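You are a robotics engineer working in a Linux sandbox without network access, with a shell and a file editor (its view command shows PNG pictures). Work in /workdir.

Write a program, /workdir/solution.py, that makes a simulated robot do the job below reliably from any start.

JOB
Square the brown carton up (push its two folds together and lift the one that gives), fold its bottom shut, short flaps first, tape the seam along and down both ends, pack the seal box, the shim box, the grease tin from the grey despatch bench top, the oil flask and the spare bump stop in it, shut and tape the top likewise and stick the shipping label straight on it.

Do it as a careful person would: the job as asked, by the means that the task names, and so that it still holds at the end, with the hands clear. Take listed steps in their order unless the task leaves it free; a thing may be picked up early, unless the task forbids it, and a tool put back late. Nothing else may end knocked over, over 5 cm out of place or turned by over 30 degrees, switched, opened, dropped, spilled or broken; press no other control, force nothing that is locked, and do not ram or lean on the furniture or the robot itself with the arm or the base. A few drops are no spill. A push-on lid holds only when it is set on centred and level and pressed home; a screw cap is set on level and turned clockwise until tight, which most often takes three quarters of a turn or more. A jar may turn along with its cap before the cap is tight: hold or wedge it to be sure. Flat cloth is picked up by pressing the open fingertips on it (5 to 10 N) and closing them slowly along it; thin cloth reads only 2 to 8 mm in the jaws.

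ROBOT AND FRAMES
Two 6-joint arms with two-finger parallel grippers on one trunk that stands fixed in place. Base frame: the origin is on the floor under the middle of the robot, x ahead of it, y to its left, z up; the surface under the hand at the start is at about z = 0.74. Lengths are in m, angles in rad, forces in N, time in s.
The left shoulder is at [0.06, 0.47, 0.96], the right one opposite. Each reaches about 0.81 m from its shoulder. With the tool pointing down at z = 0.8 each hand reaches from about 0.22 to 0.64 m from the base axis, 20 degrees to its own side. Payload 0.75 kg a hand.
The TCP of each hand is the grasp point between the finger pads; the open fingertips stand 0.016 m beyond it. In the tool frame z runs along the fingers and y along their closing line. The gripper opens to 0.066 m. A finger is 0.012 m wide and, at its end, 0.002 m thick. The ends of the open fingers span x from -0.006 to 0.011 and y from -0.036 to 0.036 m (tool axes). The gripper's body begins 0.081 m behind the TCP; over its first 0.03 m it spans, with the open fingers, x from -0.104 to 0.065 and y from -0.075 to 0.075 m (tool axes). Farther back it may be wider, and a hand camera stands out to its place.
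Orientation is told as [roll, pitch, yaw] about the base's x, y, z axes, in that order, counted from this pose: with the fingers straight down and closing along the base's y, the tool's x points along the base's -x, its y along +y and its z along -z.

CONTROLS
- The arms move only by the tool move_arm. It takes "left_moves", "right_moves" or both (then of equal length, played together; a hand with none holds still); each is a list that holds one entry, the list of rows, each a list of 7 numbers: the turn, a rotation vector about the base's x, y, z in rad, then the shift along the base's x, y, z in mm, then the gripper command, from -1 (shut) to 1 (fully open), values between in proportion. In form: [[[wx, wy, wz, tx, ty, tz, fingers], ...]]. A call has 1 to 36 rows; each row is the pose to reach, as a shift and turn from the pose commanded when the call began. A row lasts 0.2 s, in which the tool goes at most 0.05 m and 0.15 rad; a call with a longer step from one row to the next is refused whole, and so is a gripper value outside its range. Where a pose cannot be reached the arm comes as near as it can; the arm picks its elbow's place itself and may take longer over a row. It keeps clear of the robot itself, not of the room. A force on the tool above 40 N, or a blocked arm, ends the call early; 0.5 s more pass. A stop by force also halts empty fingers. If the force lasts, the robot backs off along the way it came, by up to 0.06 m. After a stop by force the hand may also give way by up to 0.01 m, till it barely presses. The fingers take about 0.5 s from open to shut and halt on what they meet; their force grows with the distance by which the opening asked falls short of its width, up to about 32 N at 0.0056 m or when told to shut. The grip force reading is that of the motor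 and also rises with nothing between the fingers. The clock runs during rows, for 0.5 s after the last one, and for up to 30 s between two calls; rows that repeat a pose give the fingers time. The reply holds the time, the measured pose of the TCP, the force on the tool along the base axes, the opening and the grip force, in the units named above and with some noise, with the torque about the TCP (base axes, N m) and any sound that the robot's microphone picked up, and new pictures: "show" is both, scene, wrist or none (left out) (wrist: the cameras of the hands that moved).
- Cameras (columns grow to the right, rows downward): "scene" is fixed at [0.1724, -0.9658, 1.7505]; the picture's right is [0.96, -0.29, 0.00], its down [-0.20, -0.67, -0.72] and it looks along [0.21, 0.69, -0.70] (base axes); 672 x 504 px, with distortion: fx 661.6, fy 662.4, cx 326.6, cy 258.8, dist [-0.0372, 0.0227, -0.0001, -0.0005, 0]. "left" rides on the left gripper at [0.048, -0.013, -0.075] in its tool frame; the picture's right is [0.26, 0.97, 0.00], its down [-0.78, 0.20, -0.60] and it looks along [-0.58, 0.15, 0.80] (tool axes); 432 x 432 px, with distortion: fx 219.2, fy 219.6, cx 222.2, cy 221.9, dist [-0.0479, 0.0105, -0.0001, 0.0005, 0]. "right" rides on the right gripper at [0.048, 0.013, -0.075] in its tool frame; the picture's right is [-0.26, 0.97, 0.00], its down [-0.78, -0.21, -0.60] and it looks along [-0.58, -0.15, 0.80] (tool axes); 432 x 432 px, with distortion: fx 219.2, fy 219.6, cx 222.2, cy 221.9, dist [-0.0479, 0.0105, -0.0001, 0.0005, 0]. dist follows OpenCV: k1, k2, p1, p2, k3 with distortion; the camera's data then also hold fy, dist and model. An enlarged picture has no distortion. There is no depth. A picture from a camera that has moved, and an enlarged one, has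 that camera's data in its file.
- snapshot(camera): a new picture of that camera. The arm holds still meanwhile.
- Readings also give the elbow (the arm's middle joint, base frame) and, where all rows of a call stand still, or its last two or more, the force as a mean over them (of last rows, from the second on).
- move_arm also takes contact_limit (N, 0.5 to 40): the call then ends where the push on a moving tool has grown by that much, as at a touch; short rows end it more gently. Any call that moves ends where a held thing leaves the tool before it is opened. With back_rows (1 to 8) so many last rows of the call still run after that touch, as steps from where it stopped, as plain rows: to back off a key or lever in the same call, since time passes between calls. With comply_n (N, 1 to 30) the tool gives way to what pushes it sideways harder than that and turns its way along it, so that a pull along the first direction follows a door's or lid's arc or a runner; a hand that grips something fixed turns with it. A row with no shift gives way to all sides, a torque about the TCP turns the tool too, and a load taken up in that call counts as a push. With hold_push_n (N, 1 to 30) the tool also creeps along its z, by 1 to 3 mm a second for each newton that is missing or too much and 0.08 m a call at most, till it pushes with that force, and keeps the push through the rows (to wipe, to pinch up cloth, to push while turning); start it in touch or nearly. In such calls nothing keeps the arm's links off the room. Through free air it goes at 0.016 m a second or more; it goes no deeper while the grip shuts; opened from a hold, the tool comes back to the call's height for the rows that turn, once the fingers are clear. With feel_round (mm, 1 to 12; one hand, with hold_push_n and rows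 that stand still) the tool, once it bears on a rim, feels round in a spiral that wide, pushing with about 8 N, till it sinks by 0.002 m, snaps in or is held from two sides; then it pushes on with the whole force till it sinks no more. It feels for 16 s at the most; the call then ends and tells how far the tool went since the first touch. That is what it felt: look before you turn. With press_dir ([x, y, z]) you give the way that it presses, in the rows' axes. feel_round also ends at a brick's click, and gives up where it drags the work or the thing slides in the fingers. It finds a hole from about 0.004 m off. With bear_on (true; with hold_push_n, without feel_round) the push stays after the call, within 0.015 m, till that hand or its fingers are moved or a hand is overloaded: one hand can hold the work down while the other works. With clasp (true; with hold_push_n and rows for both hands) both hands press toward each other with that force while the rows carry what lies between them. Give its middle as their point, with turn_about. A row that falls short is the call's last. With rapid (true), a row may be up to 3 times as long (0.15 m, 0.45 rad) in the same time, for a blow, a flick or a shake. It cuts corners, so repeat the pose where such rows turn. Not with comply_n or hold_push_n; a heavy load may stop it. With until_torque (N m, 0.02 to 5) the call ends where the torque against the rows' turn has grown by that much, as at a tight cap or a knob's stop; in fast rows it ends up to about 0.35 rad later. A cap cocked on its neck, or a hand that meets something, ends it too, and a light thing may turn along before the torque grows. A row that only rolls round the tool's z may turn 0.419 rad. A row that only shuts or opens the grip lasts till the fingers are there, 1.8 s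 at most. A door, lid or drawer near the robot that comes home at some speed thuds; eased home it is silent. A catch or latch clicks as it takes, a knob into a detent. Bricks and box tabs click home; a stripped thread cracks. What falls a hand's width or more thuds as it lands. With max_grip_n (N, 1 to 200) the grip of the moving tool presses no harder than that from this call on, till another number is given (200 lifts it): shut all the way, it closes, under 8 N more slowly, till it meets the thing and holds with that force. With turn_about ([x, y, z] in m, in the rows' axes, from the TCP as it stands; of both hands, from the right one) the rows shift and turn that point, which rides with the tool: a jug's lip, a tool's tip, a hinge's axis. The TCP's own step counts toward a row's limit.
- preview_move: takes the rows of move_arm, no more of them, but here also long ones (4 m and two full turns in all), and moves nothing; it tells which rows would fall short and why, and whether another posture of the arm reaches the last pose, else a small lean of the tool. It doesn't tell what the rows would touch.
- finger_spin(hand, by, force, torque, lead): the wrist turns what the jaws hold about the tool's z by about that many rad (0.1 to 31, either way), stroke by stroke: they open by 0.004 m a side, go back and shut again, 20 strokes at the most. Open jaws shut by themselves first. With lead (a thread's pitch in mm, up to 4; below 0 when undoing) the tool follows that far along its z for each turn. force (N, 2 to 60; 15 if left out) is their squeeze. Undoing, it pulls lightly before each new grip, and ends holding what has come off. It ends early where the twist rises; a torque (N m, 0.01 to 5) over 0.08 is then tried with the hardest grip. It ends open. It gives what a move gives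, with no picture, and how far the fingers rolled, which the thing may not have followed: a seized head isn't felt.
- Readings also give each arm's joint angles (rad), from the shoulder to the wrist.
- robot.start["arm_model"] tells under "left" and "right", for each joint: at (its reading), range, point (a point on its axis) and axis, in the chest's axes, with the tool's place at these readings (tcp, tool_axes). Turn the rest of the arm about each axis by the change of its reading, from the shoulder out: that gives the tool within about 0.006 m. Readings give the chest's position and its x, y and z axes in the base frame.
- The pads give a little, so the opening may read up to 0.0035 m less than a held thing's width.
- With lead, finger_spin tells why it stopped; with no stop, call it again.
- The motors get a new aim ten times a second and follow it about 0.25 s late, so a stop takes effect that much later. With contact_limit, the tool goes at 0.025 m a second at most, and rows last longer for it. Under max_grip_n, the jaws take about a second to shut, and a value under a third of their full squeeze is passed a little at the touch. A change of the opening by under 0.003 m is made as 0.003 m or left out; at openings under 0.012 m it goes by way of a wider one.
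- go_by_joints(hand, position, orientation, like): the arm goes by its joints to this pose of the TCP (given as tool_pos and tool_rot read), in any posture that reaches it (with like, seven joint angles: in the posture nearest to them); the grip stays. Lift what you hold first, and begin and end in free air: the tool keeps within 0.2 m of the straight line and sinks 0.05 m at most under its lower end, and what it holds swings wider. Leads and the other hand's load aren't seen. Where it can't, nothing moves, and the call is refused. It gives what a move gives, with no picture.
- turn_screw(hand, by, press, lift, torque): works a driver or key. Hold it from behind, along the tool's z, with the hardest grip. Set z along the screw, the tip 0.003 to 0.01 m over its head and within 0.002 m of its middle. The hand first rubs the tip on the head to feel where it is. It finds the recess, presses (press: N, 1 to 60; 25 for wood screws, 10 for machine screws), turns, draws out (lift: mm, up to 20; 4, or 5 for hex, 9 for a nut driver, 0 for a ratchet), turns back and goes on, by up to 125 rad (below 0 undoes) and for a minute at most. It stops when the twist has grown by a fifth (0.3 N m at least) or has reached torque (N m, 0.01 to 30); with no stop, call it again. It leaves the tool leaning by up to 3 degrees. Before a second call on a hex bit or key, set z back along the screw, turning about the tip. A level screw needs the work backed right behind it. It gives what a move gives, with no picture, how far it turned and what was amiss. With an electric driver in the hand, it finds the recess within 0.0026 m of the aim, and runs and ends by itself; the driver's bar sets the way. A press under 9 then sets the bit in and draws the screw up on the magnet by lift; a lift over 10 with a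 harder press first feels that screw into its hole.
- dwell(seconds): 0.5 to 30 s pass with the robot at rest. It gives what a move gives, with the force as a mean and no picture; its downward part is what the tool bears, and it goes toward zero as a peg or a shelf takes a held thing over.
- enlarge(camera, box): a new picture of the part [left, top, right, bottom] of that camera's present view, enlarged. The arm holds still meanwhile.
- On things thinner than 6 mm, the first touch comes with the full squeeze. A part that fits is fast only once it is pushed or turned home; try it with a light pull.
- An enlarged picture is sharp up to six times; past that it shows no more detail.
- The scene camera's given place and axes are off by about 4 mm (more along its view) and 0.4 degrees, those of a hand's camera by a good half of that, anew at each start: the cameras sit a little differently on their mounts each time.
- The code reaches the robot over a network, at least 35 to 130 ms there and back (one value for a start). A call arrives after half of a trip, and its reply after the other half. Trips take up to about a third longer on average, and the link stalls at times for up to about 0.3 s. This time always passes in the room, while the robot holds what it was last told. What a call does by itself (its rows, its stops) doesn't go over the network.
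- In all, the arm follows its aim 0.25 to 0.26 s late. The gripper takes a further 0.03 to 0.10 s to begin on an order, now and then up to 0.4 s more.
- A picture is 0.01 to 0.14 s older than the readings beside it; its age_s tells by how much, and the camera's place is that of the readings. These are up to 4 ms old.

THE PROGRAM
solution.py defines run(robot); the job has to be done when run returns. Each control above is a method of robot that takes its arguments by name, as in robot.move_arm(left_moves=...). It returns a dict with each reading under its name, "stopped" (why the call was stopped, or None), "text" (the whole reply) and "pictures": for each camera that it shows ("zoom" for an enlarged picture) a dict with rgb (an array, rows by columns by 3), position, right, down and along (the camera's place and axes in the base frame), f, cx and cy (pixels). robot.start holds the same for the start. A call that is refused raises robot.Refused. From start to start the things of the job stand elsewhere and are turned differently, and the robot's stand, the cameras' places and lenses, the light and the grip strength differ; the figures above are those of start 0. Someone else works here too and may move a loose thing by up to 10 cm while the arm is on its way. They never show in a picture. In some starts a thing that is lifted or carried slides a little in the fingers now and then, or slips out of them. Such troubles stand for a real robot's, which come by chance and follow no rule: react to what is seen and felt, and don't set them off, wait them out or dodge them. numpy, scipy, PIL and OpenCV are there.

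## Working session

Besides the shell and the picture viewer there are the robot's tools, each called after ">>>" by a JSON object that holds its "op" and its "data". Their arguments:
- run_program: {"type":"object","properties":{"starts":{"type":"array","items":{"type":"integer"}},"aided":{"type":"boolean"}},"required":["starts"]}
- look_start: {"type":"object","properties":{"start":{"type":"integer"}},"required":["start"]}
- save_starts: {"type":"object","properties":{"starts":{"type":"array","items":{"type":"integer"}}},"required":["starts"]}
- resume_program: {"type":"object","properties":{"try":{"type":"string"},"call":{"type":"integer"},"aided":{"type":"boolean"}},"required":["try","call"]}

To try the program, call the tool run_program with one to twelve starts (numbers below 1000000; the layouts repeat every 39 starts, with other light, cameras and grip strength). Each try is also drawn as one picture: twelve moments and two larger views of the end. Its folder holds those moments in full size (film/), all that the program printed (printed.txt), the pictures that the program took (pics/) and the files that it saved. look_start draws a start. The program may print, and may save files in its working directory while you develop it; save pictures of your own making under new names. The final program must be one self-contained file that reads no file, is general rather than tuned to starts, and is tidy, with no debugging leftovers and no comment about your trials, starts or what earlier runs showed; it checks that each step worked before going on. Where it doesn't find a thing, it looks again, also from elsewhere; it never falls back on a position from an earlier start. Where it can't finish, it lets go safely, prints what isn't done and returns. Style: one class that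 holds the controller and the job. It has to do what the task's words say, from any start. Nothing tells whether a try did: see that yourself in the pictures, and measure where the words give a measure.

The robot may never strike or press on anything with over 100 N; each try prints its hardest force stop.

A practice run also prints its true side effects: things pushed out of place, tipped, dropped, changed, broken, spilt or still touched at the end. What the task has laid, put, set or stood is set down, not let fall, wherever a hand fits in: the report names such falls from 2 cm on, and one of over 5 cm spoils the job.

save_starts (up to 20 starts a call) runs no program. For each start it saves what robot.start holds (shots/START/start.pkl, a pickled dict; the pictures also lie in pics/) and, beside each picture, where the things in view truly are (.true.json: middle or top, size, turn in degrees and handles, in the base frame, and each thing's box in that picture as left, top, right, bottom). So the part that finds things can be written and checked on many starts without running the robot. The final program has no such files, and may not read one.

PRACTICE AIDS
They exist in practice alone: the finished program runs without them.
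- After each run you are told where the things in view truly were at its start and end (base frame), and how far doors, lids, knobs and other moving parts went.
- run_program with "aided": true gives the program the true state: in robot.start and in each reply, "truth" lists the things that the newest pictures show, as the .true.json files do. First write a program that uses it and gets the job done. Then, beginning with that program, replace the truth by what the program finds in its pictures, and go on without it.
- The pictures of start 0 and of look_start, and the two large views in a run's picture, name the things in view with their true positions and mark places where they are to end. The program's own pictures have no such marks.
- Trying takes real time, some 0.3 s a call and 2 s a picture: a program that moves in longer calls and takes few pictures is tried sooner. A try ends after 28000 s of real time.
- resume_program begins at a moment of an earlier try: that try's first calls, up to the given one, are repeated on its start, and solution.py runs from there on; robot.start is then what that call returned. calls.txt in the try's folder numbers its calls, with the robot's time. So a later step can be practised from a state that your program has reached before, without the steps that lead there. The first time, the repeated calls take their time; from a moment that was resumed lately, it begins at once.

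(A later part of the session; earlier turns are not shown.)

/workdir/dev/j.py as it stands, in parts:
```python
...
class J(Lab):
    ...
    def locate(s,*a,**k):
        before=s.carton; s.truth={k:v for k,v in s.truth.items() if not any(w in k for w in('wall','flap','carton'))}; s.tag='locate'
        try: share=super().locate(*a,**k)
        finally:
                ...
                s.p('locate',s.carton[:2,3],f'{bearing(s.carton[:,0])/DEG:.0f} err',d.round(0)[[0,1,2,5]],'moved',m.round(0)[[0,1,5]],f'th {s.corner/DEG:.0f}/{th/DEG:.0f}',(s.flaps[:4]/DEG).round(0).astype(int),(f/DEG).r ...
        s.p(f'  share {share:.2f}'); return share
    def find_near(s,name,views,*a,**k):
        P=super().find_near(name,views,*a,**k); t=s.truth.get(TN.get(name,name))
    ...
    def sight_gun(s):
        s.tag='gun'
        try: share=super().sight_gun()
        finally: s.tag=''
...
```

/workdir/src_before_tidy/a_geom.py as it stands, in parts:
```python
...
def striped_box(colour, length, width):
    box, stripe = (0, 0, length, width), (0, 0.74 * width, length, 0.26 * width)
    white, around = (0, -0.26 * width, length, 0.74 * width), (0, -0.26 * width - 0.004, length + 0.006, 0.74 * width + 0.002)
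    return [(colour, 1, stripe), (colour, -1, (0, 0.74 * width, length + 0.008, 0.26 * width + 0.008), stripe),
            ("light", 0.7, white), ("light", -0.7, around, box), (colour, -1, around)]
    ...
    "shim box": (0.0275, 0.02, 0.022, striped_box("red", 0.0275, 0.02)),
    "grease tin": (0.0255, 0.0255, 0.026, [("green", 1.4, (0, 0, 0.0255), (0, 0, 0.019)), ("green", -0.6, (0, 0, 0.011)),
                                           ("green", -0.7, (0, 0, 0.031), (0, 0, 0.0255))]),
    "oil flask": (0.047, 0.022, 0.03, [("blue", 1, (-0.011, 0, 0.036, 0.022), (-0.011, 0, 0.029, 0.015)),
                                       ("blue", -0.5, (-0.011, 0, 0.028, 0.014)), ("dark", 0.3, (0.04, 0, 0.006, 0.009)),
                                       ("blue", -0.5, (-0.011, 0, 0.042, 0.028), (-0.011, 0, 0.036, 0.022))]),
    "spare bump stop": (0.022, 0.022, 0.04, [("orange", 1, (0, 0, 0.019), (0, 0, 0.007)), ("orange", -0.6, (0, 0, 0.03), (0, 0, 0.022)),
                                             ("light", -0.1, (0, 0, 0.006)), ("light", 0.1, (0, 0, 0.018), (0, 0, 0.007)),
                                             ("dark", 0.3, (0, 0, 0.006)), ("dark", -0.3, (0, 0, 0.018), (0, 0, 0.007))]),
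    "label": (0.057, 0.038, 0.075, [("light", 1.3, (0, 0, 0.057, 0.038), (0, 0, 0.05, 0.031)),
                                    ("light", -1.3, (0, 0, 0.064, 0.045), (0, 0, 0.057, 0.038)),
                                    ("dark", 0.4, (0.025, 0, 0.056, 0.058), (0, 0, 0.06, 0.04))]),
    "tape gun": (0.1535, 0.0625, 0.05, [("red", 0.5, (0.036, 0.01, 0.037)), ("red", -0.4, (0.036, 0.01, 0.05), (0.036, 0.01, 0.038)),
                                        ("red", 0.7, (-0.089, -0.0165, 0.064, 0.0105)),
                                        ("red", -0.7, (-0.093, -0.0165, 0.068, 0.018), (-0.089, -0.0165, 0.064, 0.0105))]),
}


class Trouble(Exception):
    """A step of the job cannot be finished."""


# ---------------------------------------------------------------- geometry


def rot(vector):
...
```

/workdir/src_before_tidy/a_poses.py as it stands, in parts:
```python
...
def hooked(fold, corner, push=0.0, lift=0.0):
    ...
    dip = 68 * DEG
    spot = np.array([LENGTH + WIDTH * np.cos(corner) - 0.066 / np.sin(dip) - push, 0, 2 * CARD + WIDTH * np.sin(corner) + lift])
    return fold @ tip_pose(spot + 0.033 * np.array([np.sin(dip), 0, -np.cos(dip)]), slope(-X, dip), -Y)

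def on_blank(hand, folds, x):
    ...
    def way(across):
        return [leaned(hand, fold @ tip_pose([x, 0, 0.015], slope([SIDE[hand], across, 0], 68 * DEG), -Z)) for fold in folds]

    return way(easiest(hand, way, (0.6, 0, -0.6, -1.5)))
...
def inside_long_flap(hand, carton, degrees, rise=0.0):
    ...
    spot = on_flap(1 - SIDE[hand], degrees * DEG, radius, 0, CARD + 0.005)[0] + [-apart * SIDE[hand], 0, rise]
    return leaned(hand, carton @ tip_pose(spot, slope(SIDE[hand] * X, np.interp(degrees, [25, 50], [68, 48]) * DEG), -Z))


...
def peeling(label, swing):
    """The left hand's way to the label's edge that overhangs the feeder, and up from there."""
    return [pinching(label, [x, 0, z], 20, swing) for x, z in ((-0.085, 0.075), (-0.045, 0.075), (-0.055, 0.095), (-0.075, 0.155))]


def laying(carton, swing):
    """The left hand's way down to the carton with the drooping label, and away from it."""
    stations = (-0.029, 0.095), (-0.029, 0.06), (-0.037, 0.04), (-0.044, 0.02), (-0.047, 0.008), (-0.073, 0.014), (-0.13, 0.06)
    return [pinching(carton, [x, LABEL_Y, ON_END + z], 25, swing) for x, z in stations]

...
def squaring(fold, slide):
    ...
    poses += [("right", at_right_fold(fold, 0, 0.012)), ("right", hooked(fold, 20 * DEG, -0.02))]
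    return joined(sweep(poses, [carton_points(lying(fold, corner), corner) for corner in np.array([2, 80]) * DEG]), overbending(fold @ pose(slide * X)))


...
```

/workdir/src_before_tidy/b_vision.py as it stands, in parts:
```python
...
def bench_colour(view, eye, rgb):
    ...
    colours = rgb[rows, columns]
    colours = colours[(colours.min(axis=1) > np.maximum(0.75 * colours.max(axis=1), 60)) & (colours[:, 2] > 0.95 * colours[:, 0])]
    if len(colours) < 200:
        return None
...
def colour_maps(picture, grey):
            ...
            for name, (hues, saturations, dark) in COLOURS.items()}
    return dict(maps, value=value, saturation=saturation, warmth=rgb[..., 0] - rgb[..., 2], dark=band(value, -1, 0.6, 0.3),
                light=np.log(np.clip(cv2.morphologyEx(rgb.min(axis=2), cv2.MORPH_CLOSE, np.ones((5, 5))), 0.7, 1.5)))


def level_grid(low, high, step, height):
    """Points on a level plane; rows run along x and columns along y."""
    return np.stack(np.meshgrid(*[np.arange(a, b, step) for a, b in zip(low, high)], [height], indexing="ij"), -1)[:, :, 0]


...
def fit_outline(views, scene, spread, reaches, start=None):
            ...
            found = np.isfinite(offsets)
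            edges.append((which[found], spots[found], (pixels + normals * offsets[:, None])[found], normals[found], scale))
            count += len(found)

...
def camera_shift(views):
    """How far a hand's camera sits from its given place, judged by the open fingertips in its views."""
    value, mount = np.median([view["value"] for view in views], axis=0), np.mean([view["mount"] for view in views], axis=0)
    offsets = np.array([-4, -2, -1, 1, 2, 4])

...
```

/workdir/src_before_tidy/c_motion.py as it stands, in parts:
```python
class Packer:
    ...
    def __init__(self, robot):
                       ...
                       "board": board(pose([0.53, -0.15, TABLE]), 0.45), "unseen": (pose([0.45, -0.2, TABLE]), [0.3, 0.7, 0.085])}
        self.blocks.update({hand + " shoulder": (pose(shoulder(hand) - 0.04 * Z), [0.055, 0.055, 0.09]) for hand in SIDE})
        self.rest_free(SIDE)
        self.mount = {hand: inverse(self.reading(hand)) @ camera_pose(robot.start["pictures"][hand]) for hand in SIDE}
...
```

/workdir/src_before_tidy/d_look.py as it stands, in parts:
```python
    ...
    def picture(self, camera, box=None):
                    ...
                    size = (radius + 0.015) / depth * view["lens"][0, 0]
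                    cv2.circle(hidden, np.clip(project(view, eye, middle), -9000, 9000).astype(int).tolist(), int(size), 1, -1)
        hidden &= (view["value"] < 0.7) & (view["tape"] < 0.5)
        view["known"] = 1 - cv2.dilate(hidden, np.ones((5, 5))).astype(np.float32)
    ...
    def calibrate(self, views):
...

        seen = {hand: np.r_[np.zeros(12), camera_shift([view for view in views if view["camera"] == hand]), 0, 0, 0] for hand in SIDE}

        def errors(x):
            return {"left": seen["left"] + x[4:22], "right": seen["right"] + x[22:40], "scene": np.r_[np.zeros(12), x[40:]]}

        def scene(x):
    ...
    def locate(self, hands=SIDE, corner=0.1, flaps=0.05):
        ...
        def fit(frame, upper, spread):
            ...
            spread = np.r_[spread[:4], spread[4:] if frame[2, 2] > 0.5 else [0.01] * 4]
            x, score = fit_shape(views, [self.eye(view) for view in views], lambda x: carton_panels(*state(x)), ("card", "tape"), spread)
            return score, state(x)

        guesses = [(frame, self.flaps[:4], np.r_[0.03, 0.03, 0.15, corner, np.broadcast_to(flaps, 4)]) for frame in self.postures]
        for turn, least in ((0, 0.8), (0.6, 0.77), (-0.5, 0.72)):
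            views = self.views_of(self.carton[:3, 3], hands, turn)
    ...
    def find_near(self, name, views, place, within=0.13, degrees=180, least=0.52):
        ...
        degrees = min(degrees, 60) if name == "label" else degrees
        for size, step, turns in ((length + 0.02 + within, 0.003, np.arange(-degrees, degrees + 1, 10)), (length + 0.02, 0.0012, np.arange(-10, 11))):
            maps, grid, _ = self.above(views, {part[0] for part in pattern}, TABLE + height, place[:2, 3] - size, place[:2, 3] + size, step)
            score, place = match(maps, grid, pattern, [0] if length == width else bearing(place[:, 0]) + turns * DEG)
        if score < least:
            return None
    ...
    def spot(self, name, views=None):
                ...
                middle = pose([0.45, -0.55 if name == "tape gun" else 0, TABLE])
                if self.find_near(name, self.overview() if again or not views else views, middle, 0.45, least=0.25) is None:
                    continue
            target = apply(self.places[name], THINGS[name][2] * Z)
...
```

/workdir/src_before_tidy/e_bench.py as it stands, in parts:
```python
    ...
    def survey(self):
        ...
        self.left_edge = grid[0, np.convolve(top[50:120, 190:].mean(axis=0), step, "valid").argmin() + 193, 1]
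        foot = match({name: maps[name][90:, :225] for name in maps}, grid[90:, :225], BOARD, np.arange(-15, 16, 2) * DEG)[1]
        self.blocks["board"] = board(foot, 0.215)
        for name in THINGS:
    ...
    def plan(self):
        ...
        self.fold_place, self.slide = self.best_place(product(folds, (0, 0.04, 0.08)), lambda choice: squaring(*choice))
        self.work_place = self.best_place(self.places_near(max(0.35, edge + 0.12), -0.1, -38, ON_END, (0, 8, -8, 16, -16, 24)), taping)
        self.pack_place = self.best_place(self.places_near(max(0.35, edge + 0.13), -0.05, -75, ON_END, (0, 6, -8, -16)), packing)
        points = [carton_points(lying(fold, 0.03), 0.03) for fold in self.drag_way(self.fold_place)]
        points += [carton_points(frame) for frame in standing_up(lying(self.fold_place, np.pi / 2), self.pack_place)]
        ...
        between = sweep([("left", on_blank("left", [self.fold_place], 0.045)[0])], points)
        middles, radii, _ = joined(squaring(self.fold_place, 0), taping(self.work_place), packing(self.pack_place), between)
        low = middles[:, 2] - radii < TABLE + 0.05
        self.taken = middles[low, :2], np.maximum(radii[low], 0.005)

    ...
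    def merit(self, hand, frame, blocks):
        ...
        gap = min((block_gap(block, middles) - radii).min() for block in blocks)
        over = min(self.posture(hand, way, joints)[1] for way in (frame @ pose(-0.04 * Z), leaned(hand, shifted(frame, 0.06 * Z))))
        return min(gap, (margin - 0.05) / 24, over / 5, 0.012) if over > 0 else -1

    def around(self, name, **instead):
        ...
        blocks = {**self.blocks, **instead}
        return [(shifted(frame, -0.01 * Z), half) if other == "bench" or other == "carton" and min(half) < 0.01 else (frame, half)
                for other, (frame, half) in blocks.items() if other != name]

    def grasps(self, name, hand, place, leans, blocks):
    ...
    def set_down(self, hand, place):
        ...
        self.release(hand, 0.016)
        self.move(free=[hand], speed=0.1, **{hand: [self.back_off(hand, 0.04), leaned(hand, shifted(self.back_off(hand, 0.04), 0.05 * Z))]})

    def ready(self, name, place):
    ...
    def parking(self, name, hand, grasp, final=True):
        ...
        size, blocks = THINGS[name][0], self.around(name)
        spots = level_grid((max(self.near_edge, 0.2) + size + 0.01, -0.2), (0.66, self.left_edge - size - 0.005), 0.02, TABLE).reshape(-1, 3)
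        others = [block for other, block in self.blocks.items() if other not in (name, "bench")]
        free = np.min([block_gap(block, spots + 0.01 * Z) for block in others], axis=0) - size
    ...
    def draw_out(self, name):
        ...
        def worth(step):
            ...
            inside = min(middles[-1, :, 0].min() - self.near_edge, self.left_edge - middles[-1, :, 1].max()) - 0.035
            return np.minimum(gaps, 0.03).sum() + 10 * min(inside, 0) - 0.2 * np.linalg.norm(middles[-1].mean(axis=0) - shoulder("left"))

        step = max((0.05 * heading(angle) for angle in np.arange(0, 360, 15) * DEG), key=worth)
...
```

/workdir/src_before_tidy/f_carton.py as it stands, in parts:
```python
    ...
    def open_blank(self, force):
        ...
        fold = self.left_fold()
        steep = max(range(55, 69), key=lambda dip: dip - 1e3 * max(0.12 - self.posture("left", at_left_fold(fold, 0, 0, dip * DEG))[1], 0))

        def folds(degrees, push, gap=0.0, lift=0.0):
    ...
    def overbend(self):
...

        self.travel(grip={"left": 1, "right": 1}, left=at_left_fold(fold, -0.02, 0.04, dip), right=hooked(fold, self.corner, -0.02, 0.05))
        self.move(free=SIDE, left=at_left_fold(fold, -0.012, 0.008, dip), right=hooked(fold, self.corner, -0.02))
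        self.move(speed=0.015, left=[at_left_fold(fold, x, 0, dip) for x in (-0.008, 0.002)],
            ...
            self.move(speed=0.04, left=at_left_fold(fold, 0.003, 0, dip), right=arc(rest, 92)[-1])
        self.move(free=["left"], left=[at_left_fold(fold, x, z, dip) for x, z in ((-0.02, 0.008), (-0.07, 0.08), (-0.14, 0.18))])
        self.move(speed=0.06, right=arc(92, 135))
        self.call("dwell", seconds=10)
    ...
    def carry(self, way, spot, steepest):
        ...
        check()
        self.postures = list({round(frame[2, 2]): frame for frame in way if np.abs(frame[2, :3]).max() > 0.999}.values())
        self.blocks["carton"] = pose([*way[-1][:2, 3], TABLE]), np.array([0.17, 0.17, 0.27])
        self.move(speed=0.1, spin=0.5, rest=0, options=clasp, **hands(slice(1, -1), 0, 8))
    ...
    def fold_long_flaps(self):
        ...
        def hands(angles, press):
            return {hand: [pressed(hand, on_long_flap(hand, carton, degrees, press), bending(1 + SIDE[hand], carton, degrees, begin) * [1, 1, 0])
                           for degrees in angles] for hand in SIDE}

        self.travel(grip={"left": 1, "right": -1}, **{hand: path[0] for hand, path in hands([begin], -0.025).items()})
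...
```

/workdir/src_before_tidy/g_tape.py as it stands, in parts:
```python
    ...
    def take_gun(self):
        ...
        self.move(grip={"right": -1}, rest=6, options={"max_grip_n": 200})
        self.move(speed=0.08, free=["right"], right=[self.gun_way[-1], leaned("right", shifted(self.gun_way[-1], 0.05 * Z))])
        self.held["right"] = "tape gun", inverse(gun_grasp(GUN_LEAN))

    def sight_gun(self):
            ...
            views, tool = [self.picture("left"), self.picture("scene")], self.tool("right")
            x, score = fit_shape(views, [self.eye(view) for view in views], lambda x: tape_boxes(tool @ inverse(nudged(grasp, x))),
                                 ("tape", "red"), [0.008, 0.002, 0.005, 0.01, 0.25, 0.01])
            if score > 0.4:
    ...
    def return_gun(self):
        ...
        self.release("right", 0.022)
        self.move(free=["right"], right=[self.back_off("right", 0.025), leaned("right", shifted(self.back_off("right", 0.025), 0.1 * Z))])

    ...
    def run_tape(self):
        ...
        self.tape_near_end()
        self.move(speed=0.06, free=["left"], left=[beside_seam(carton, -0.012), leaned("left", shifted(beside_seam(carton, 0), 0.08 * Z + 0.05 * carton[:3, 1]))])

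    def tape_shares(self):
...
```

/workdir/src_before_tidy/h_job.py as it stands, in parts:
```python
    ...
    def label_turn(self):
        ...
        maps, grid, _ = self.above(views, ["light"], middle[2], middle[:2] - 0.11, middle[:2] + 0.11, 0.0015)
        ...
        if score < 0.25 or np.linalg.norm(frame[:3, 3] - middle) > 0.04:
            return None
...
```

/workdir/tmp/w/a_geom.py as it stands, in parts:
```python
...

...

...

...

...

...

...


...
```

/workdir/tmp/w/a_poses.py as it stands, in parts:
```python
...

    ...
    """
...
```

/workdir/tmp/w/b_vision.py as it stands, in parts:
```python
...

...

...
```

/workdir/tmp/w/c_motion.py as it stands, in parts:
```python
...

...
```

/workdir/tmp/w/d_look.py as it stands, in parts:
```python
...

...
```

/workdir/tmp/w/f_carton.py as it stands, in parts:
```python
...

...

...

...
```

```bash
cd /workdir && cat > tmp/e200.py <<'E'
import sys; sys.path.insert(0,'tmp')
from sub import *
A,P,B,C,D,E_,F,G,H=[f'src/{n}.py' for n in 'a_geom a_poses b_vision c_motion d_look e_bench f_carton g_tape h_job'.split()]
between(A,'FINGER_EDGES =','FINGER_BALLS =','''FINGER_EDGES = np.array([[0.0104, 0.0412, 0.004], [0.0086, 0.0332, 0.016],
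                         [-0.0017, 0.0332, 0.016], [-0.0038, 0.0332, 0.004]])
FINGER_HULL = np.array([*product((-0.004, 0.011), (-0.002, 0.005), [0.018]),
                        *product((-0.027, 0.027), (-0.002, 0.03), [-0.042]),
                        *product((-0.027, 0.027), (0, 0.03), [-0.068])])
''')
between(A,'SLOTS = {','\n# The tape gun in its own','''SLOTS = {
    "seal box": ((-0.005, -0.04, 0), 16),
    "shim box": ((0.08, -0.04, 0), 36),
    "grease tin": ((-0.005, -0.04, 0.03), 24),
    "oil flask": ((0, 0.04, 0), 10),
    "spare bump stop": ((0, 0.04, 0.028), 20),
}
''')
between(A,'GUN_BALLS =','\n# Ranges of hue','''GUN_BALLS = np.array([[0.036, 0.01, 0.029, 0.056], [*ROLLER, 0.028],
                      [0.1, -0.03, 0.029, 0.03], [-0.14, -0.0165, 0.029, 0.02]])
''')
between(A,'COLOURS = {','\n# Patterns of things','''COLOURS = {
    "card": ((24, 42), (0.2, 0.52), 0.15),
    "tape": ((20, 35.5), (0.53, 0.84), 0.3),
    "orange": ((13, 28.5), (0.47, 2), 0.3),
    "red": ((-14, 11), (0.22, 2), 0.4),
    "green": ((120, 165), (0.17, 2), 0.25),
    "blue": ((208, 236), (0.2, 2), 0.6),
    "grey": ((-99, 399), (-1, 0.14), 0.66),
}
''')
sub(A,'''    white, around = (0, -0.26 * width, length, 0.74 * width), (0, -0.26 * width - 0.004, length + 0.006, 0.74 * width + 0.002)
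''','''    white = (0, -0.26 * width, length, 0.74 * width)
    around = (0, -0.26 * width - 0.004, length + 0.006, 0.74 * width + 0.002)
''')
between(A,'    "grease tin": (0.0255','\n\nclass Trouble','''    "grease tin": (0.0255, 0.0255, 0.026, [
        ("green", 1.4, (0, 0, 0.0255), (0, 0, 0.019)),
        ("green", -0.6, (0, 0, 0.011)),
        ("green", -0.7, (0, 0, 0.031), (0, 0, 0.0255))]),
    "oil flask": (0.047, 0.022, 0.03, [
        ("blue", 1, (-0.011, 0, 0.036, 0.022), (-0.011, 0, 0.029, 0.015)),
        ("blue", -0.5, (-0.011, 0, 0.028, 0.014)),
        ("dark", 0.3, (0.04, 0, 0.006, 0.009)),
        ("blue", -0.5, (-0.011, 0, 0.042, 0.028), (-0.011, 0, 0.036, 0.022))]),
    "spare bump stop": (0.022, 0.022, 0.04, [
        ("orange", 1, (0, 0, 0.019), (0, 0, 0.007)), ("orange", -0.6, (0, 0, 0.03), (0, 0, 0.022)),
        ("light", -0.1, (0, 0, 0.006)), ("light", 0.1, (0, 0, 0.018), (0, 0, 0.007)),
        ("dark", 0.3, (0, 0, 0.006)), ("dark", -0.3, (0, 0, 0.018), (0, 0, 0.007))]),
    "label": (0.057, 0.038, 0.075, [
        ("light", 1.3, (0, 0, 0.057, 0.038), (0, 0, 0.05, 0.031)),
        ("light", -1.3, (0, 0, 0.064, 0.045), (0, 0, 0.057, 0.038)),
        ("dark", 0.4, (0.025, 0, 0.056, 0.058), (0, 0, 0.06, 0.04))]),
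    "tape gun": (0.1535, 0.0625, 0.05, [
        ("red", 0.5, (0.036, 0.01, 0.037)),
        ("red", -0.4, (0.036, 0.01, 0.05), (0.036, 0.01, 0.038)),
        ("red", 0.7, (-0.089, -0.0165, 0.064, 0.0105)),
        ("red", -0.7, (-0.093, -0.0165, 0.068, 0.018), (-0.089, -0.0165, 0.064, 0.0105))]),
}
''')
sub(P,'''    spot = np.array([LENGTH + WIDTH * np.cos(corner) - 0.066 / np.sin(dip) - push, 0, 2 * CARD + WIDTH * np.sin(corner) + lift])
''','''    x = LENGTH + WIDTH * np.cos(corner) - 0.066 / np.sin(dip) - push
    spot = np.array([x, 0, 2 * CARD + WIDTH * np.sin(corner) + lift])
''')
sub(P,'''        return [leaned(hand, fold @ tip_pose([x, 0, 0.015], slope([SIDE[hand], across, 0], 68 * DEG), -Z)) for fold in folds]
''','''        riding = tip_pose([x, 0, 0.015], slope([SIDE[hand], across, 0], 68 * DEG), -Z)
        return [leaned(hand, fold @ riding) for fold in folds]
''')
sub(P,'''    way = [start, shifted(start, 0.02 * Z)] + [middle @''','''    way = [start, shifted(start, 0.02 * Z)]
    way += [middle @''')
sub(P,'''    return leaned(hand, carton @ tip_pose(spot, slope(SIDE[hand] * X, np.interp(degrees, [25, 50], [68, 48]) * DEG), -Z))
''','''    dip = np.interp(degrees, [25, 50], [68, 48]) * DEG
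    return leaned(hand, carton @ tip_pose(spot, slope(SIDE[hand] * X, dip), -Z))
''')
sub(P,"The hand is tilted and weaves, so that the fingers, the low and the high end of its rail pass the flaps' edges in turn.","The hand is tilted and weaves, so that its fingers and the two ends of its rail pass the flaps' edges in turn.")
sub(P,'''    return [pinching(label, [x, 0, z], 20, swing) for x, z in ((-0.085, 0.075), (-0.045, 0.075), (-0.055, 0.095), (-0.075, 0.155))]
''','''    stations = [(-0.085, 0.075), (-0.045, 0.075), (-0.055, 0.095), (-0.075, 0.155)]
    return [pinching(label, [x, 0, z], 20, swing) for x, z in stations]
''')
sub(P,'''    stations = (-0.029, 0.095), (-0.029, 0.06), (-0.037, 0.04), (-0.044, 0.02), (-0.047, 0.008), (-0.073, 0.014), (-0.13, 0.06)
''','''    stations = [(-0.029, 0.095), (-0.029, 0.06), (-0.037, 0.04), (-0.044, 0.02), (-0.047, 0.008),
                (-0.073, 0.014), (-0.13, 0.06)]
''')
sub(P,'''    return joined(sweep(poses, [carton_points(lying(fold, corner), corner) for corner in np.array([2, 80]) * DEG]), overbending(fold @ pose(slide * X)))
''','''    points = [carton_points(lying(fold, corner), corner) for corner in np.array([2, 80]) * DEG]
    return joined(sweep(poses, points), overbending(fold @ pose(slide * X)))
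''')
sub(P,'''    poses = [("left", frame) for frame in laying(place, swing)] + [("right", dab''','''    poses = [("left", frame) for frame in laying(place, swing)]
    poses += [("right", dab''')
sub(B,'''    pixels = np.round(project(view, eye, level_grid((0.25, -0.75), (0.53, 0.35), 0.006, TABLE).reshape(-1, 3)))
''','''    pixels = np.round(project(view, eye, level_grid((0.25, -0.75), (0.53, 0.35), 0.006, TABLE).reshape(-1, 3)))
''')
sub(B,'''    colours = colours[(colours.min(axis=1) > np.maximum(0.75 * colours.max(axis=1), 60)) & (colours[:, 2] > 0.95 * colours[:, 0])]
''','''    neutral = colours.min(axis=1) > np.maximum(0.75 * colours.max(axis=1), 60)
    colours = colours[neutral & (colours[:, 2] > 0.95 * colours[:, 0])]
''')
sub(B,'''    return dict(maps, value=value, saturation=saturation, warmth=rgb[..., 0] - rgb[..., 2], dark=band(value, -1, 0.6, 0.3),
                light=np.log(np.clip(cv2.morphologyEx(rgb.min(axis=2), cv2.MORPH_CLOSE, np.ones((5, 5))), 0.7, 1.5)))
''','''    light = np.log(np.clip(cv2.morphologyEx(rgb.min(axis=2), cv2.MORPH_CLOSE, np.ones((5, 5))), 0.7, 1.5))
    return dict(maps, value=value, saturation=saturation, warmth=rgb[..., 0] - rgb[..., 2], light=light,
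                dark=band(value, -1, 0.6, 0.3))
''')
sub(B,'''    return np.stack(np.meshgrid(*[np.arange(a, b, step) for a, b in zip(low, high)], [height], indexing="ij"), -1)[:, :, 0]
''','''    lines = [np.arange(start, end, step) for start, end in zip(low, high)]
    return np.stack(np.meshgrid(*lines, [height], indexing="ij"), -1)[:, :, 0]
''')
sub(B,'''            edges.append((which[found], spots[found], (pixels + normals * offsets[:, None])[found], normals[found], scale))
''','''            pixels = pixels + normals * offsets[:, None]
            edges.append((which[found], spots[found], pixels[found], normals[found], scale))
''')
sub(B,'''            boxes, eyes = scene(guess)
            return np.concatenate([((project(view, eye, box_points(boxes, which, spots)) - pixels) * normals).sum(axis=1) / scale
                                   for view, eye, (which, spots, pixels, normals, scale) in zip(views, eyes, edges)])
''','''            (boxes, eyes), gaps = scene(guess), []
            for view, eye, (which, spots, pixels, normals, scale) in zip(views, eyes, edges):
                drawn = project(view, eye, box_points(boxes, which, spots))
                gaps.append(((drawn - pixels) * normals).sum(axis=1) / scale)
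            return np.concatenate(gaps)
''')
sub(B,'''    value, mount = np.median([view["value"] for view in views], axis=0), np.mean([view["mount"] for view in views], axis=0)
''','''    value = np.median([view["value"] for view in views], axis=0)
    mount = np.mean([view["mount"] for view in views], axis=0)
''')
sub(C,'''        self.blocks.update({hand + " shoulder": (pose(shoulder(hand) - 0.04 * Z), [0.055, 0.055, 0.09]) for hand in SIDE})
''','''        for hand in SIDE:
            self.blocks[hand + " shoulder"] = pose(shoulder(hand) - 0.04 * Z), [0.055, 0.055, 0.09]
''')
sub(C,'''        starts, ends = {}, {}
        ways = {hand: np.linspace(self.aim[hand], self.solve(hand, targets[hand], np.zeros(6)) if hand in targets else self.aim[hand], 15)
                for hand in SIDE}
''','''        starts, ends = {}, {}
        last = {**self.aim, **{hand: self.solve(hand, target, np.zeros(6)) for hand, target in targets.items()}}
        ways = {hand: np.linspace(self.aim[hand], last[hand], 15) for hand in SIDE}
''')
sub(D,'''                    cv2.circle(hidden, np.clip(project(view, eye, middle), -9000, 9000).astype(int).tolist(), int(size), 1, -1)
''','''                    pixel = np.clip(project(view, eye, middle), -9000, 9000).astype(int)
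                    cv2.circle(hidden, pixel.tolist(), int(size), 1, -1)
''')
sub(D,"Tool pose with the hand's camera at place and target in the part of its picture that the fingers leave free.","Tool pose with the hand's camera at place, seeing target where the fingers leave its picture free.")
sub(D,"Looks for a thing from close by and from the side where it was last, else at its likeliest place on the bench.","Looks for a thing where it was last, from above and from aside, else all over the bench.")
sub(D,'''        seen = {hand: np.r_[np.zeros(12), camera_shift([view for view in views if view["camera"] == hand]), 0, 0, 0] for hand in SIDE}

        def errors(x):
            return {"left": seen["left"] + x[4:22], "right": seen["right"] + x[22:40], "scene": np.r_[np.zeros(12), x[40:]]}
''','''        seen = {hand: np.zeros(18) for hand in SIDE}
        for hand in SIDE:
            seen[hand][12:15] = camera_shift([view for view in views if view["camera"] == hand])

        def errors(x):
            return dict(left=seen["left"] + x[4:22], right=seen["right"] + x[22:40], scene=np.r_[np.zeros(12), x[40:]])
''')
sub(D,'''            x, score = fit_shape(views, [self.eye(view) for view in views], lambda x: carton_panels(*state(x)), ("card", "tape"), spread)
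''','''            eyes = [self.eye(view) for view in views]
            x, score = fit_shape(views, eyes, lambda x: carton_panels(*state(x)), ("card", "tape"), spread)
''')
sub(D,'''        guesses = [(frame, self.flaps[:4], np.r_[0.03, 0.03, 0.15, corner, np.broadcast_to(flaps, 4)]) for frame in self.postures]
''','''        narrow = np.r_[0.03, 0.03, 0.15, corner, np.broadcast_to(flaps, 4)]
        guesses = [(frame, self.flaps[:4], narrow) for frame in self.postures]
''')
sub(D,'''                self.note_carton(*found)
                return score
''','''                self.note_carton(*found)
                return
''')
sub(D,'''        for size, step, turns in ((length + 0.02 + within, 0.003, np.arange(-degrees, degrees + 1, 10)), (length + 0.02, 0.0012, np.arange(-10, 11))):
            maps, grid, _ = self.above(views, {part[0] for part in pattern}, TABLE + height, place[:2, 3] - size, place[:2, 3] + size, step)
            score, place = match(maps, grid, pattern, [0] if length == width else bearing(place[:, 0]) + turns * DEG)
''','''        rough, fine = (within, 0.003, np.arange(-degrees, degrees + 1, 10)), (0, 0.0012, np.arange(-10, 11))
        for extra, step, turns in (rough, fine):
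            low, high = place[:2, 3] - (length + 0.02 + extra), place[:2, 3] + (length + 0.02 + extra)
            maps, grid = self.above(views, {part[0] for part in pattern}, TABLE + height, low, high, step)
            score, place = match(maps, grid, pattern, [0] if length == width else bearing(place[:, 0]) + turns * DEG)
''')
sub(D,'''                if self.find_near(name, self.overview() if again or not views else views, middle, 0.45, least=0.25) is None:
''','''                views = self.overview() if again or not views else views
                if self.find_near(name, views, middle, 0.45, least=0.25) is None:
''')
sub(D,'maps, grid, _ = self.above(views, ["card"]','maps, grid = self.above(views, ["card"]')
sub(E_,'maps, grid, _ = self.above','maps, grid = self.above')
sub(H,'maps, grid, _ = self.above','maps, grid = self.above')
sub(B,"""The views' mean of each named map on a level plane, the plane's points and how well each is seen.""","""The views' mean of each named map on a level plane, and the plane's points.""")
sub(B,'(total + 1e-4))), grid, total','(total + 1e-4))), grid')
sub(E_,'''        foot = match({name: maps[name][90:, :225] for name in maps}, grid[90:, :225], BOARD, np.arange(-15, 16, 2) * DEG)[1]
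''','''        far = np.s_[90:, :225]
        _, foot = match({name: maps[name][far] for name in maps}, grid[far], BOARD, np.arange(-15, 16, 2) * DEG)
''')
sub(E_,"The first of the places where the work has room and is within reach, else the one that comes nearest to it.","The first of the places where the work has room and is within reach, else the one that lacks least.")
sub(E_,'''        self.work_place = self.best_place(self.places_near(max(0.35, edge + 0.12), -0.1, -38, ON_END, (0, 8, -8, 16, -16, 24)), taping)
        self.pack_place = self.best_place(self.places_near(max(0.35, edge + 0.13), -0.05, -75, ON_END, (0, 6, -8, -16)), packing)
''','''        places = self.places_near(max(0.35, edge + 0.12), -0.1, -38, ON_END, (0, 8, -8, 16, -16, 24))
        self.work_place = self.best_place(places, taping)
        places = self.places_near(max(0.35, edge + 0.13), -0.05, -75, ON_END, (0, 6, -8, -16))
        self.pack_place = self.best_place(places, packing)
''')
sub(E_,'''        between = sweep([("left", on_blank("left", [self.fold_place], 0.045)[0])], points)
        middles, radii, _ = joined(squaring(self.fold_place, 0), taping(self.work_place), packing(self.pack_place), between)
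''','''        middles, radii, _ = joined(squaring(self.fold_place, 0), taping(self.work_place), packing(self.pack_place),
                                   sweep([("left", on_blank("left", [self.fold_place], 0.045)[0])], points))
''')
sub(E_,'''        over = min(self.posture(hand, way, joints)[1] for way in (frame @ pose(-0.04 * Z), leaned(hand, shifted(frame, 0.06 * Z))))
''','''        ways_in = frame @ pose(-0.04 * Z), leaned(hand, shifted(frame, 0.06 * Z))
        over = min(self.posture(hand, way, joints)[1] for way in ways_in)
''')
sub(E_,'''        return [(shifted(frame, -0.01 * Z), half) if other == "bench" or other == "carton" and min(half) < 0.01 else (frame, half)
                for other, (frame, half) in blocks.items() if other != name]
''','''        flat = ["bench", "carton"] if min(blocks["carton"][1]) < 0.01 else ["bench"]
        return [(shifted(frame, -0.01 * Z) if other in flat else frame, half)
                for other, (frame, half) in blocks.items() if other != name]
''')
sub(E_,'''        self.move(free=[hand], speed=0.1, **{hand: [self.back_off(hand, 0.04), leaned(hand, shifted(self.back_off(hand, 0.04), 0.05 * Z))]})
''','''        self.move(free=[hand], speed=0.1, **{hand: self.back_and_up(hand, 0.04, 0.05)})
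''')
sub(C,'''    def span(self):''','''    def back_and_up(self, hand, distance, height):
        return [self.back_off(hand, distance), leaned(hand, shifted(self.back_off(hand, distance), height * Z))]

    def span(self):''')
sub(G,'''right=[self.back_off("right", 0.025), leaned("right", shifted(self.back_off("right", 0.025), 0.1 * Z))])''','''right=self.back_and_up("right", 0.025, 0.1))''')
sub(E_,"A free place for an item held by this grasp: out of the work's way if final, else just nearer to the left arm.","A free place for an item in this grasp: out of the work's way if final, else just nearer to the left arm.")
sub(E_,'''        spots = level_grid((max(self.near_edge, 0.2) + size + 0.01, -0.2), (0.66, self.left_edge - size - 0.005), 0.02, TABLE).reshape(-1, 3)
''','''        low, high = (max(self.near_edge, 0.2) + size + 0.01, -0.2), (0.66, self.left_edge - size - 0.005)
        spots = level_grid(low, high, 0.02, TABLE).reshape(-1, 3)
''')
sub(E_,'''        lean = SLOTS[name][1]
        for final, (hand, leans) in product((True, False), (("left", [max(lean, 0), 10, 25, 40, 50, -20]), ("right", [45, 30, 15, 0]))):
            for grasp in self.grasps(name, hand, self.places[name], leans, self.around(name))[:4]:
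''','''        leans = {"left": [SLOTS[name][1], 10, 25, 40, 50, -20], "right": [45, 30, 15, 0]}
        for final, hand in product((True, False), SIDE):
            for grasp in self.grasps(name, hand, self.places[name], leans[hand], self.around(name))[:4]:
''')
sub(E_,'''            return np.minimum(gaps, 0.03).sum() + 10 * min(inside, 0) - 0.2 * np.linalg.norm(middles[-1].mean(axis=0) - shoulder("left"))
''','''            far = np.linalg.norm(middles[-1].mean(axis=0) - shoulder("left"))
            return np.minimum(gaps, 0.03).sum() + 10 * min(inside, 0) - 0.2 * far
''')
sub(F,"The flat carton's way to where its left fold shall lie: turning early or late, as keeps it clear of things.","The flat carton's way to where its left fold shall lie, turning early or late so as to keep clear.")
sub(F,'''for early in (1, 2, 0.5)]

        return''','''for early in (1, 2, 0.5)]
        return''')
between(F,'        """Presses the fingertips on a thing and draws','    def drag(self)','''        """Presses the fingertips on a thing and draws it along their paths, leading on by as much as the arms trail."""
        press = {"hold_push_n": 6 / len(paths)}

        def over(end, height):
            return {hand: leaned(hand, shifted(path[end], height * Z)) for hand, path in paths.items()}

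        self.travel(grip=dict.fromkeys(paths, grip), **over(0, 0.04))
        self.move(speed=0.05, free=paths, **{hand: shifted(path[0], 0.006 * Z) for hand, path in paths.items()})
        self.move(speed=0.015, rest=10, options=press, **{hand: path[0] for hand, path in paths.items()})
        first = {hand: self.offset(hand) for hand in paths}
        self.move(speed=0.06, spin=0.3, options=press, **{hand: path[1:] for hand, path in paths.items()})
        leads = {hand: (first[hand] - self.offset(hand)) * [1, 1, 0] for hand in paths}
        self.move(speed=0.04, options=press, **{hand: shifted(path[-1], leads[hand]) for hand, path in paths.items()})
        ways_up = {hand: [shifted(paths[hand][-1], 0.003 * Z), end] for hand, end in over(-1, 0.06).items()}
        self.move(speed=0.06, free=paths, **ways_up)

''')
sub(F,'''        steep = max(range(55, 69), key=lambda dip: dip - 1e3 * max(0.12 - self.posture("left", at_left_fold(fold, 0, 0, dip * DEG))[1], 0))
''','''        margins = {dip: self.posture("left", at_left_fold(fold, 0, 0, dip * DEG))[1] for dip in range(55, 69)}
        steep = max(margins, key=lambda dip: (min(margins[dip], 0.12), dip))
''')
sub(F,'''            return dict(left=pressed("left", at_left_fold(fold, -gap, lift, dip), push * fold[:3, 0] - 2 * down),
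                        right=pressed("right", at_right_fold(fold, degrees * DEG, gap, lift), -push * fold[:3, 0] - (degrees == 0) * down))
''','''            left, right = at_left_fold(fold, -gap, lift, dip), at_right_fold(fold, degrees * DEG, gap, lift)
            return dict(left=pressed("left", left, push * fold[:3, 0] - 2 * down),
                        right=pressed("right", right, -push * fold[:3, 0] - (degrees == 0) * down))
''')
sub(F,'''            return [hooked(fold, degrees * DEG, np.interp(degrees, [55, 92, 135], [0.006, -0.008, -0.022]),
                           np.interp(degrees, [30, 70, 88, 135], [0.003, 0, -0.012, -0.009]) + rise * (135 - degrees) / 45)
                    for degrees in np.linspace(start, end, 8)[1:]]
''','''            degrees = np.linspace(start, end, 8)[1:]
            pushes = np.interp(degrees, [55, 92, 135], [0.006, -0.008, -0.022])
            lifts = np.interp(degrees, [30, 70, 88, 135], [0.003, 0, -0.012, -0.009]) + rise * (135 - degrees) / 45
            return [hooked(fold, *station) for station in zip(degrees * DEG, pushes, lifts)]
''')
sub(F,'''        self.travel(grip={"left": 1, "right": 1}, left=at_left_fold(fold, -0.02, 0.04, dip), right=hooked(fold, self.corner, -0.02, 0.05))
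''','''        self.travel(grip={"left": 1, "right": 1},
                    left=at_left_fold(fold, -0.02, 0.04, dip), right=hooked(fold, self.corner, -0.02, 0.05))
''')
sub(F,'''        self.move(free=["left"], left=[at_left_fold(fold, x, z, dip) for x, z in ((-0.02, 0.008), (-0.07, 0.08), (-0.14, 0.18))])
''','''        away = [at_left_fold(fold, x, z, dip) for x, z in ((-0.02, 0.008), (-0.07, 0.08), (-0.14, 0.18))]
        self.move(free=["left"], left=away)
''')
between(F,'                joints, margins = map(np.array','                paths, before = [paths[j]','''                poses = [at_end_wall(hand, frame, spot, tilt, gap, roll) for tilt in tilts]
                joints, margins = map(np.array, zip(*[joints_for(hand, tool) for tool in poses]))
                middles, radii = map(np.array, zip(*[arm_balls(hand, angles) for angles in joints]))
                clear = np.min([block_gap(block, middles) - radii for block in blocks], axis=(0, 2))
                own = block_gap(carton_block(frame, np.pi / 2, self.flaps), middles + gap * SIDE[hand] * frame[:3, 0])
                own = (own - radii)[radii > 0.015].reshape(len(tilts), -1).min(axis=1)
                strides = 0 if before is None else ((joints[:, None] - before) ** 2).sum(axis=2)
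                steps = strides**2 + costs + 20 * (tilts[:, None] - tilts) ** 2
                costs = steps.min(axis=1) + 4 * tilts**2 + 100 * np.maximum(0.3 - margins, 0) ** 2
                costs += 2e4 * np.maximum(0.025 - clear, 0) ** 2 + 5e4 * np.maximum(0.006 - own, 0) ** 2
''')
sub(F,"Takes the carton along the way, clasped at three points of its end walls; the hand that stands squarer is shut.","Takes the carton along the way, clasped by its end walls between an open and a shut hand.")
between(F,'        def hands(part, gap=0.0, force','        def check():','''        def path(hand, gap, force, skew):
            roll, tilts = grips[hand]
            target, gap = spot + skew * spot[1] * X, gap + 0.033 * abs(skew)
            return [pressed(hand, at_end_wall(hand, frame, target, tilt, gap, roll), force * SIDE[hand] * frame[:3, 0])
                    for frame, tilt in zip(way, tilts)]

        def hands(part, gap=0.0, force=0.0, skew=0.0):
            return {hand: path(hand, gap, force, skew)[part] for hand in SIDE}

''')
sub(F,'''        self.postures = list({round(frame[2, 2]): frame for frame in way if np.abs(frame[2, :3]).max() > 0.999}.values())
''','''        resting = {round(frame[2, 2]): frame for frame in way if np.abs(frame[2, :3]).max() > 0.999}
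        self.postures = list(resting.values())
''')
sub(F,'''            turned = self.carton[2, 2] < -0.5
            if not turned:
                self.carry(way, TURNING_SPOT, 28)
            self.note_carton((self.carton if turned else way[-1]) @ pose(axes=rot(X * np.pi)), np.pi / 2, np.r_[OPEN, SHUT])
''','''            end = self.carton
            if end[2, 2] >= -0.5:
                self.carry(way, TURNING_SPOT, 28)
                end = way[-1]
            self.note_carton(end @ pose(axes=rot(X * np.pi)), np.pi / 2, np.r_[OPEN, SHUT])
''')
sub(F,'''        def hands(angles, press=0.0):
            return {hand: [pressed(hand, frame, bending(2 + SIDE[hand], self.carton, degrees, begin))
                           for degrees, frame in zip(angles, on_short_flap(hand, self.carton, angles, press))] for hand in SIDE}
''','''        def hands(angles, press=0.0):
            return {hand: [pressed(hand, frame, bending(2 + SIDE[hand], self.carton, degrees, begin))
                           for degrees, frame in zip(angles, on_short_flap(hand, self.carton, angles, press))]
                    for hand in SIDE}
''')
sub(F,'''            return {hand: [pressed(hand, on_long_flap(hand, carton, degrees, press), bending(1 + SIDE[hand], carton, degrees, begin) * [1, 1, 0])
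                           for degrees in angles] for hand in SIDE}
''','''            return {hand: [pressed(hand, on_long_flap(hand, carton, degrees, press),
                                   bending(1 + SIDE[hand], carton, degrees, begin) * [1, 1, 0])
                           for degrees in angles] for hand in SIDE}
''')
between(G,'''        """Raises the tape gun's handle in a light''','        grasp = self.pick(','''        """Raises the tape gun's handle in a light grip, so that it pivots to a steep lean, then grips it hard."""

        def ease(place, lean, tilt):
            grasp = gun_grasp(lean, tilt)
            way = [leaned("right", place @ grasp @ pose(-0.09 * Z)), place @ grasp @ pose(-0.04 * Z)]
            way += raising(place, grasp)
            middles, radii, _ = sweep([("right", frame) for frame in way[:3]], [])
            gaps = {name: (block_gap(block, middles) - radii).min()
                    for name, block in self.blocks.items() if name not in ("tape gun", "bench")}
            body = min(gaps.pop("stand"), gaps.pop("right shoulder"))
            tightest = min(room("right", way) / 0.18, body / 0.03, min(gaps.values()) / 0.01, 1)
            return tightest + 0.006 * lean - 0.015 * abs(tilt)

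        def choose(place):
            choices = product((40, 30, 20, 10, 0), (0, 8, -8, 15, -15))
            return gun_grasp(*max(choices, key=lambda angles: ease(place, *angles)))

''')
sub(G,'''        self.move(speed=0.08, free=["right"], right=[self.gun_way[-1], leaned("right", shifted(self.gun_way[-1], 0.05 * Z))])
''','''        top = self.gun_way[-1]
        self.move(speed=0.08, free=["right"], right=[top, leaned("right", shifted(top, 0.05 * Z))])
''')
sub(G,'''            x, score = fit_shape(views, [self.eye(view) for view in views], lambda x: tape_boxes(tool @ inverse(nudged(grasp, x))),
''','''            eyes = [self.eye(view) for view in views]
            x, score = fit_shape(views, eyes, lambda x: tape_boxes(tool @ inverse(nudged(grasp, x))),
''')
sub(G,'                return score\n','                return\n')
between(G,'''        """Takes the gun's roller through stations''','        return apply(inverse(self.carton) @ self.tool("right")','''        """Takes the gun's roller through stations of the carton, and gives where it got to.

        A station is the roller's x and z, the gun's dip, and the push along x and along z.
        """
        gun, way = self.held["right"][1], []
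        for x, z, dip, along, up in stations:
            frame = gun_frame(self.carton, x + 0.001 * along, z + 0.0005 * up, dip) @ inverse(gun)
            way.append(pressed("right", frame, self.carton[:3, :3] @ [along, 0, up], apply(gun, ROLLER)))
        self.move(speed=speed, right=way)
''')
sub(G,'''        self.move(speed=0.06, free=["left"], left=[beside_seam(carton, -0.012), leaned("left", shifted(beside_seam(carton, 0), 0.08 * Z + 0.05 * carton[:3, 1]))])
''','''        away = leaned("left", shifted(beside_seam(carton, 0), 0.08 * Z + 0.05 * carton[:3, 1]))
        self.move(speed=0.06, free=["left"], left=[beside_seam(carton, -0.012), away])
''')
sub(G,'''            places = [target + carton[:3, :3] @ [end * out, SIDE[hand] * aside, up]
                      for out, aside, up in ((0.17, 0.04, 0.17), (0.15, 0.1, 0.17), (0.12, 0.16, 0.17), (0.09, 0.16, 0.22))]
''','''            steps = [(0.17, 0.04, 0.17), (0.15, 0.1, 0.17), (0.12, 0.16, 0.17), (0.09, 0.16, 0.22)]
            places = [target + carton[:3, :3] @ [end * out, SIDE[hand] * aside, up] for out, aside, up in steps]
''')
sub(H,"Lays the label lengthwise on the carton's top, and lets it go once the right hand has pressed its far end on.","Lays the label along the carton's top, and lets it go once the right hand has pressed its far end on.")
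sub(H,'''        score, frame = match(maps, grid, THINGS["label"][3][:2], bearing(self.carton[:, 0]) + np.arange(-44, 45, 2) * DEG)
''','''        angles = bearing(self.carton[:, 0]) + np.arange(-44, 45, 2) * DEG
        score, frame = match(maps, grid, THINGS["label"][3][:2], angles)
''')
between(H,'        return [("find the things"','    def work(self)','''        return [("find the things", self.prepare),
                ("make room on the bench", self.clear_bench),
                ("square the carton up", self.square),
                ("stand it up", self.stand_up),
                ("fold the bottom's short flaps", self.fold_short_flaps),
                ("shut and tape the bottom", self.seal),
                ("turn the carton over", self.turn_over),
                *[(f"pack the {name}", self.pack, name) for name in SLOTS],
                ("fold the top's short flaps", self.fold_short_flaps),
                ("shut and tape the top", self.seal),
                ("stick the label on", self.label)]

''')
J='dev/j.py'
sub(J,'try: share=super().locate(*a,**k)','try: super().locate(*a,**k)')
sub(J,"        s.p(f'  share {share:.2f}'); return share\n","        s.p(f'  share {LAST[0]:.2f}')\n")
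sub(J,'try: share=super().sight_gun()','try: super().sight_gun(); share=LAST[0]')
E
python3 tmp/e200.py && cat mk.sh && head -40 dev/lab.py | cut -c1-220; rm -rf tmp/w; mkdir tmp/w; cp src/*.py tmp/w/; python3 tmp/wrap.py tmp/w/*.py | head -60; diff -r src tmp/w | grep '^>' | cut -c3- | head -330
```

```text
#!/bin/bash
printf "import sys\nsys.dont_write_bytecode=True\nsys.path.insert(0,'/workdir/dev')\nfrom $1 import run\n" > /workdir/solution.py
"""dev wrapper round src/*: logging, truth, checkpoints"""
from scipy.optimize import least_squares
import glob,pickle,os,sys,json,time
for _f in sorted(glob.glob('/workdir/src/*.py')):
    if os.path.basename(_f)[0] in 'ab': exec(compile(open(_f).read(),_f,'exec'))
_fs=[f for f in sorted(glob.glob('/workdir/src/*.py')) if os.path.basename(f)[0] not in 'abz']
_t=''.join(open(f).read() for f in _fs); open('/workdir/tmp/_cls.py','w').write(_t); exec(compile(_t,'/workdir/tmp/_cls.py','exec'))
np.set_printoptions(precision=3,suppress=True,linewidth=200)
WALLS=('front','right','back','left')
NOSAVE=('robot','out','views','raw')
class Lab(Packer):
    def __init__(s,robot,resume=None):
        s.robot=robot; s.out=open('log.txt','w'); s.views=[]
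        if resume:
            s.__dict__.update(pickle.load(open(glob.glob(f'/workdir/runs/{resume[0]}/ck_{resume[1]}.pkl')[0],'rb'))); s.state.update(robot.start); s.postures=[getattr(s,"carton",None)]; return
        super().__init__(robot); s.n=0; s.truth={}; s.true_flaps=np.zeros(8); s.take(robot.start)
    def dry(s): return 'Fake' in str(s.robot)
    def p(s,*a): print(f'[{s.n} {s.state.get("time_s"):.0f}]',*a,file=s.out,flush=True)
    def take(s,r):
        s.fresh={t['name'].replace('brown carton ','').replace('brown ',''):t for t in r.get('truth',[]) or []}; s.truth.update(s.fresh)
    def call(s,name,**k):
        r=super().call(name,**k); s.n+=1; s.take(r); s.raw=r
        ex=[l[:160] for l in r['text'].split('\n') if not l.startswith(('time_s','left_','right_','chest','left joints','right joints','taken','stops so')) and name!='enlarge']
        if ex: s.p('text',ex)
        return r
    def picture(s,camera,box=None):
        v=super().picture(camera,box); v['n']=s.n
        s.views.append(dict(n=s.n,camera=camera,box=box,picture=next(iter(s.raw['pictures'].values())),state={k:a for k,a in s.state.items() if k not in('pictures','text','truth')},truth=s.fresh,tag=getattr(s,'tag','')))
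    def st(s,*a,hands=SIDE):
        s.p(*a,*[f"{h[0].upper()} {s.tool(h)[:3,3]} e{((s.tool(h)-s.goal[h])[:3,3]*1e3).round(0)} F{np.round(s.state[h+'_force']).astype(int)} o{s.state[h+'_opening']:.4f}" for h in hands])
    def true_carton(s):
        """frame with z to the bottom flaps, corner angle, flaps (bottom, top)"""
        T=s.truth; th=[T[w]['now'] if w!='back wall' else 180-T[w]['now'] for w in('left wall','right wall','back wall') if w in T]; th=np.mean(th)*DEG if th else np.pi/2
        names=['carton','right wall','back wall','left wall']+[f'{w} {e} flap' for e in('bottom','top') for w in WALLS]
        for k,n in enumerate(names[4:]):
            if n in T: s.true_flaps[k]=T[n]['now']*DEG
        M=carton_panels(np.eye(4),th,s.true_flaps)[0]; K=[k for k,n in enumerate(names) if n in T]
        if len(K)<3: return None,th,s.true_flaps
        A=M[K]; B=np.array([T[names[k]]['centre'] for k in K]); R=Rotation.align_vectors(B-B.mean(0),A-A.mean(0))[0].as_matrix()
        return pose(B.mean(0)-R@A.mean(0),R),th,s.true_flaps.copy()
BOARD = [("light", 4, (0.006, 0, 0.006, 0.21)), ("light", -3, (-0.006, 0, 0.006, 0.21)),
         ("grey", 2, (-0.006, 0, 0.006, 0.21)), ("light", 1, (0.04, 0, 0.04, 0.21))]
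    way = [shifted(frame, place[:3, :3] @ [1 - np.cos(angle), 0, np.sin(angle)] * 0.19)
           for angle in np.linspace(0, pivot, 4)]
        poses += [("right", gun_frame(carton, x, z, dip) @ held)
                  for x, z, dip in ((0.14, 0.1, 90), (-0.145, 0.06, 35), (-0.14, 0, 35), (-0.16, 0, 56))]
    poses += [(hand, frame) for hand in SIDE for carton in (low, high)
              for frame in on_short_flap(hand, carton, (0, 150))]
        score = sum(cv2.filter2D(maps[name], -1, kernel, borderType=cv2.BORDER_REPLICATE)
                    for name, kernel in kernels.items())
        self.blocks = {"bench": (pose([0.7, 0, 0.37]), [0.48, 2, 0.37]),
                       "stand": (pose([-0.2, 0, 0.415]), [0.383, 0.61, 0.415]),
                       "board": board(pose([0.53, -0.15, TABLE]), 0.45),
                       "unseen": (pose([0.45, -0.2, TABLE]), [0.3, 0.7, 0.085])}
        for hand, targets in (("right", [(0.42, -0.6), (0.48, -0.22)]),
                              ("left", [(0.36, -0.04), (0.55, 0.2), (0.32, 0.28)])):
            guesses += [(slid(frame, [0, 0, angle]), self.flaps[:4], wide)
                        for frame in self.postures for angle in (-0.7, 0, 0.7)]
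                places = [target + (nearest + out) * heading(way + aside) + height * Z
                          for out in (0, 0.04, 0.08, 0.13, 0.18, -0.09)]
        return [standing(x + dx, y + dy, (degrees + turn) * DEG, height)
                for dx, dy, turn in steps if x + dx > self.near_edge + 0.085]
        self.move(speed=0.06, spin=0.3,
                  **{hand: [round_flap(hand, frame, angle) for frame in way[1:]] for hand in SIDE})
            return {hand: np.squeeze([inside_long_flap(hand, self.carton, *station) for station in stations])
                    for hand in SIDE}
        places = [slid(self.carton, [x, y, turn])
                  for y in np.arange(0, -0.1, -0.03) for x, turn in ((0, 0), (0, 0.2), (-0.02, -0.2))]
```

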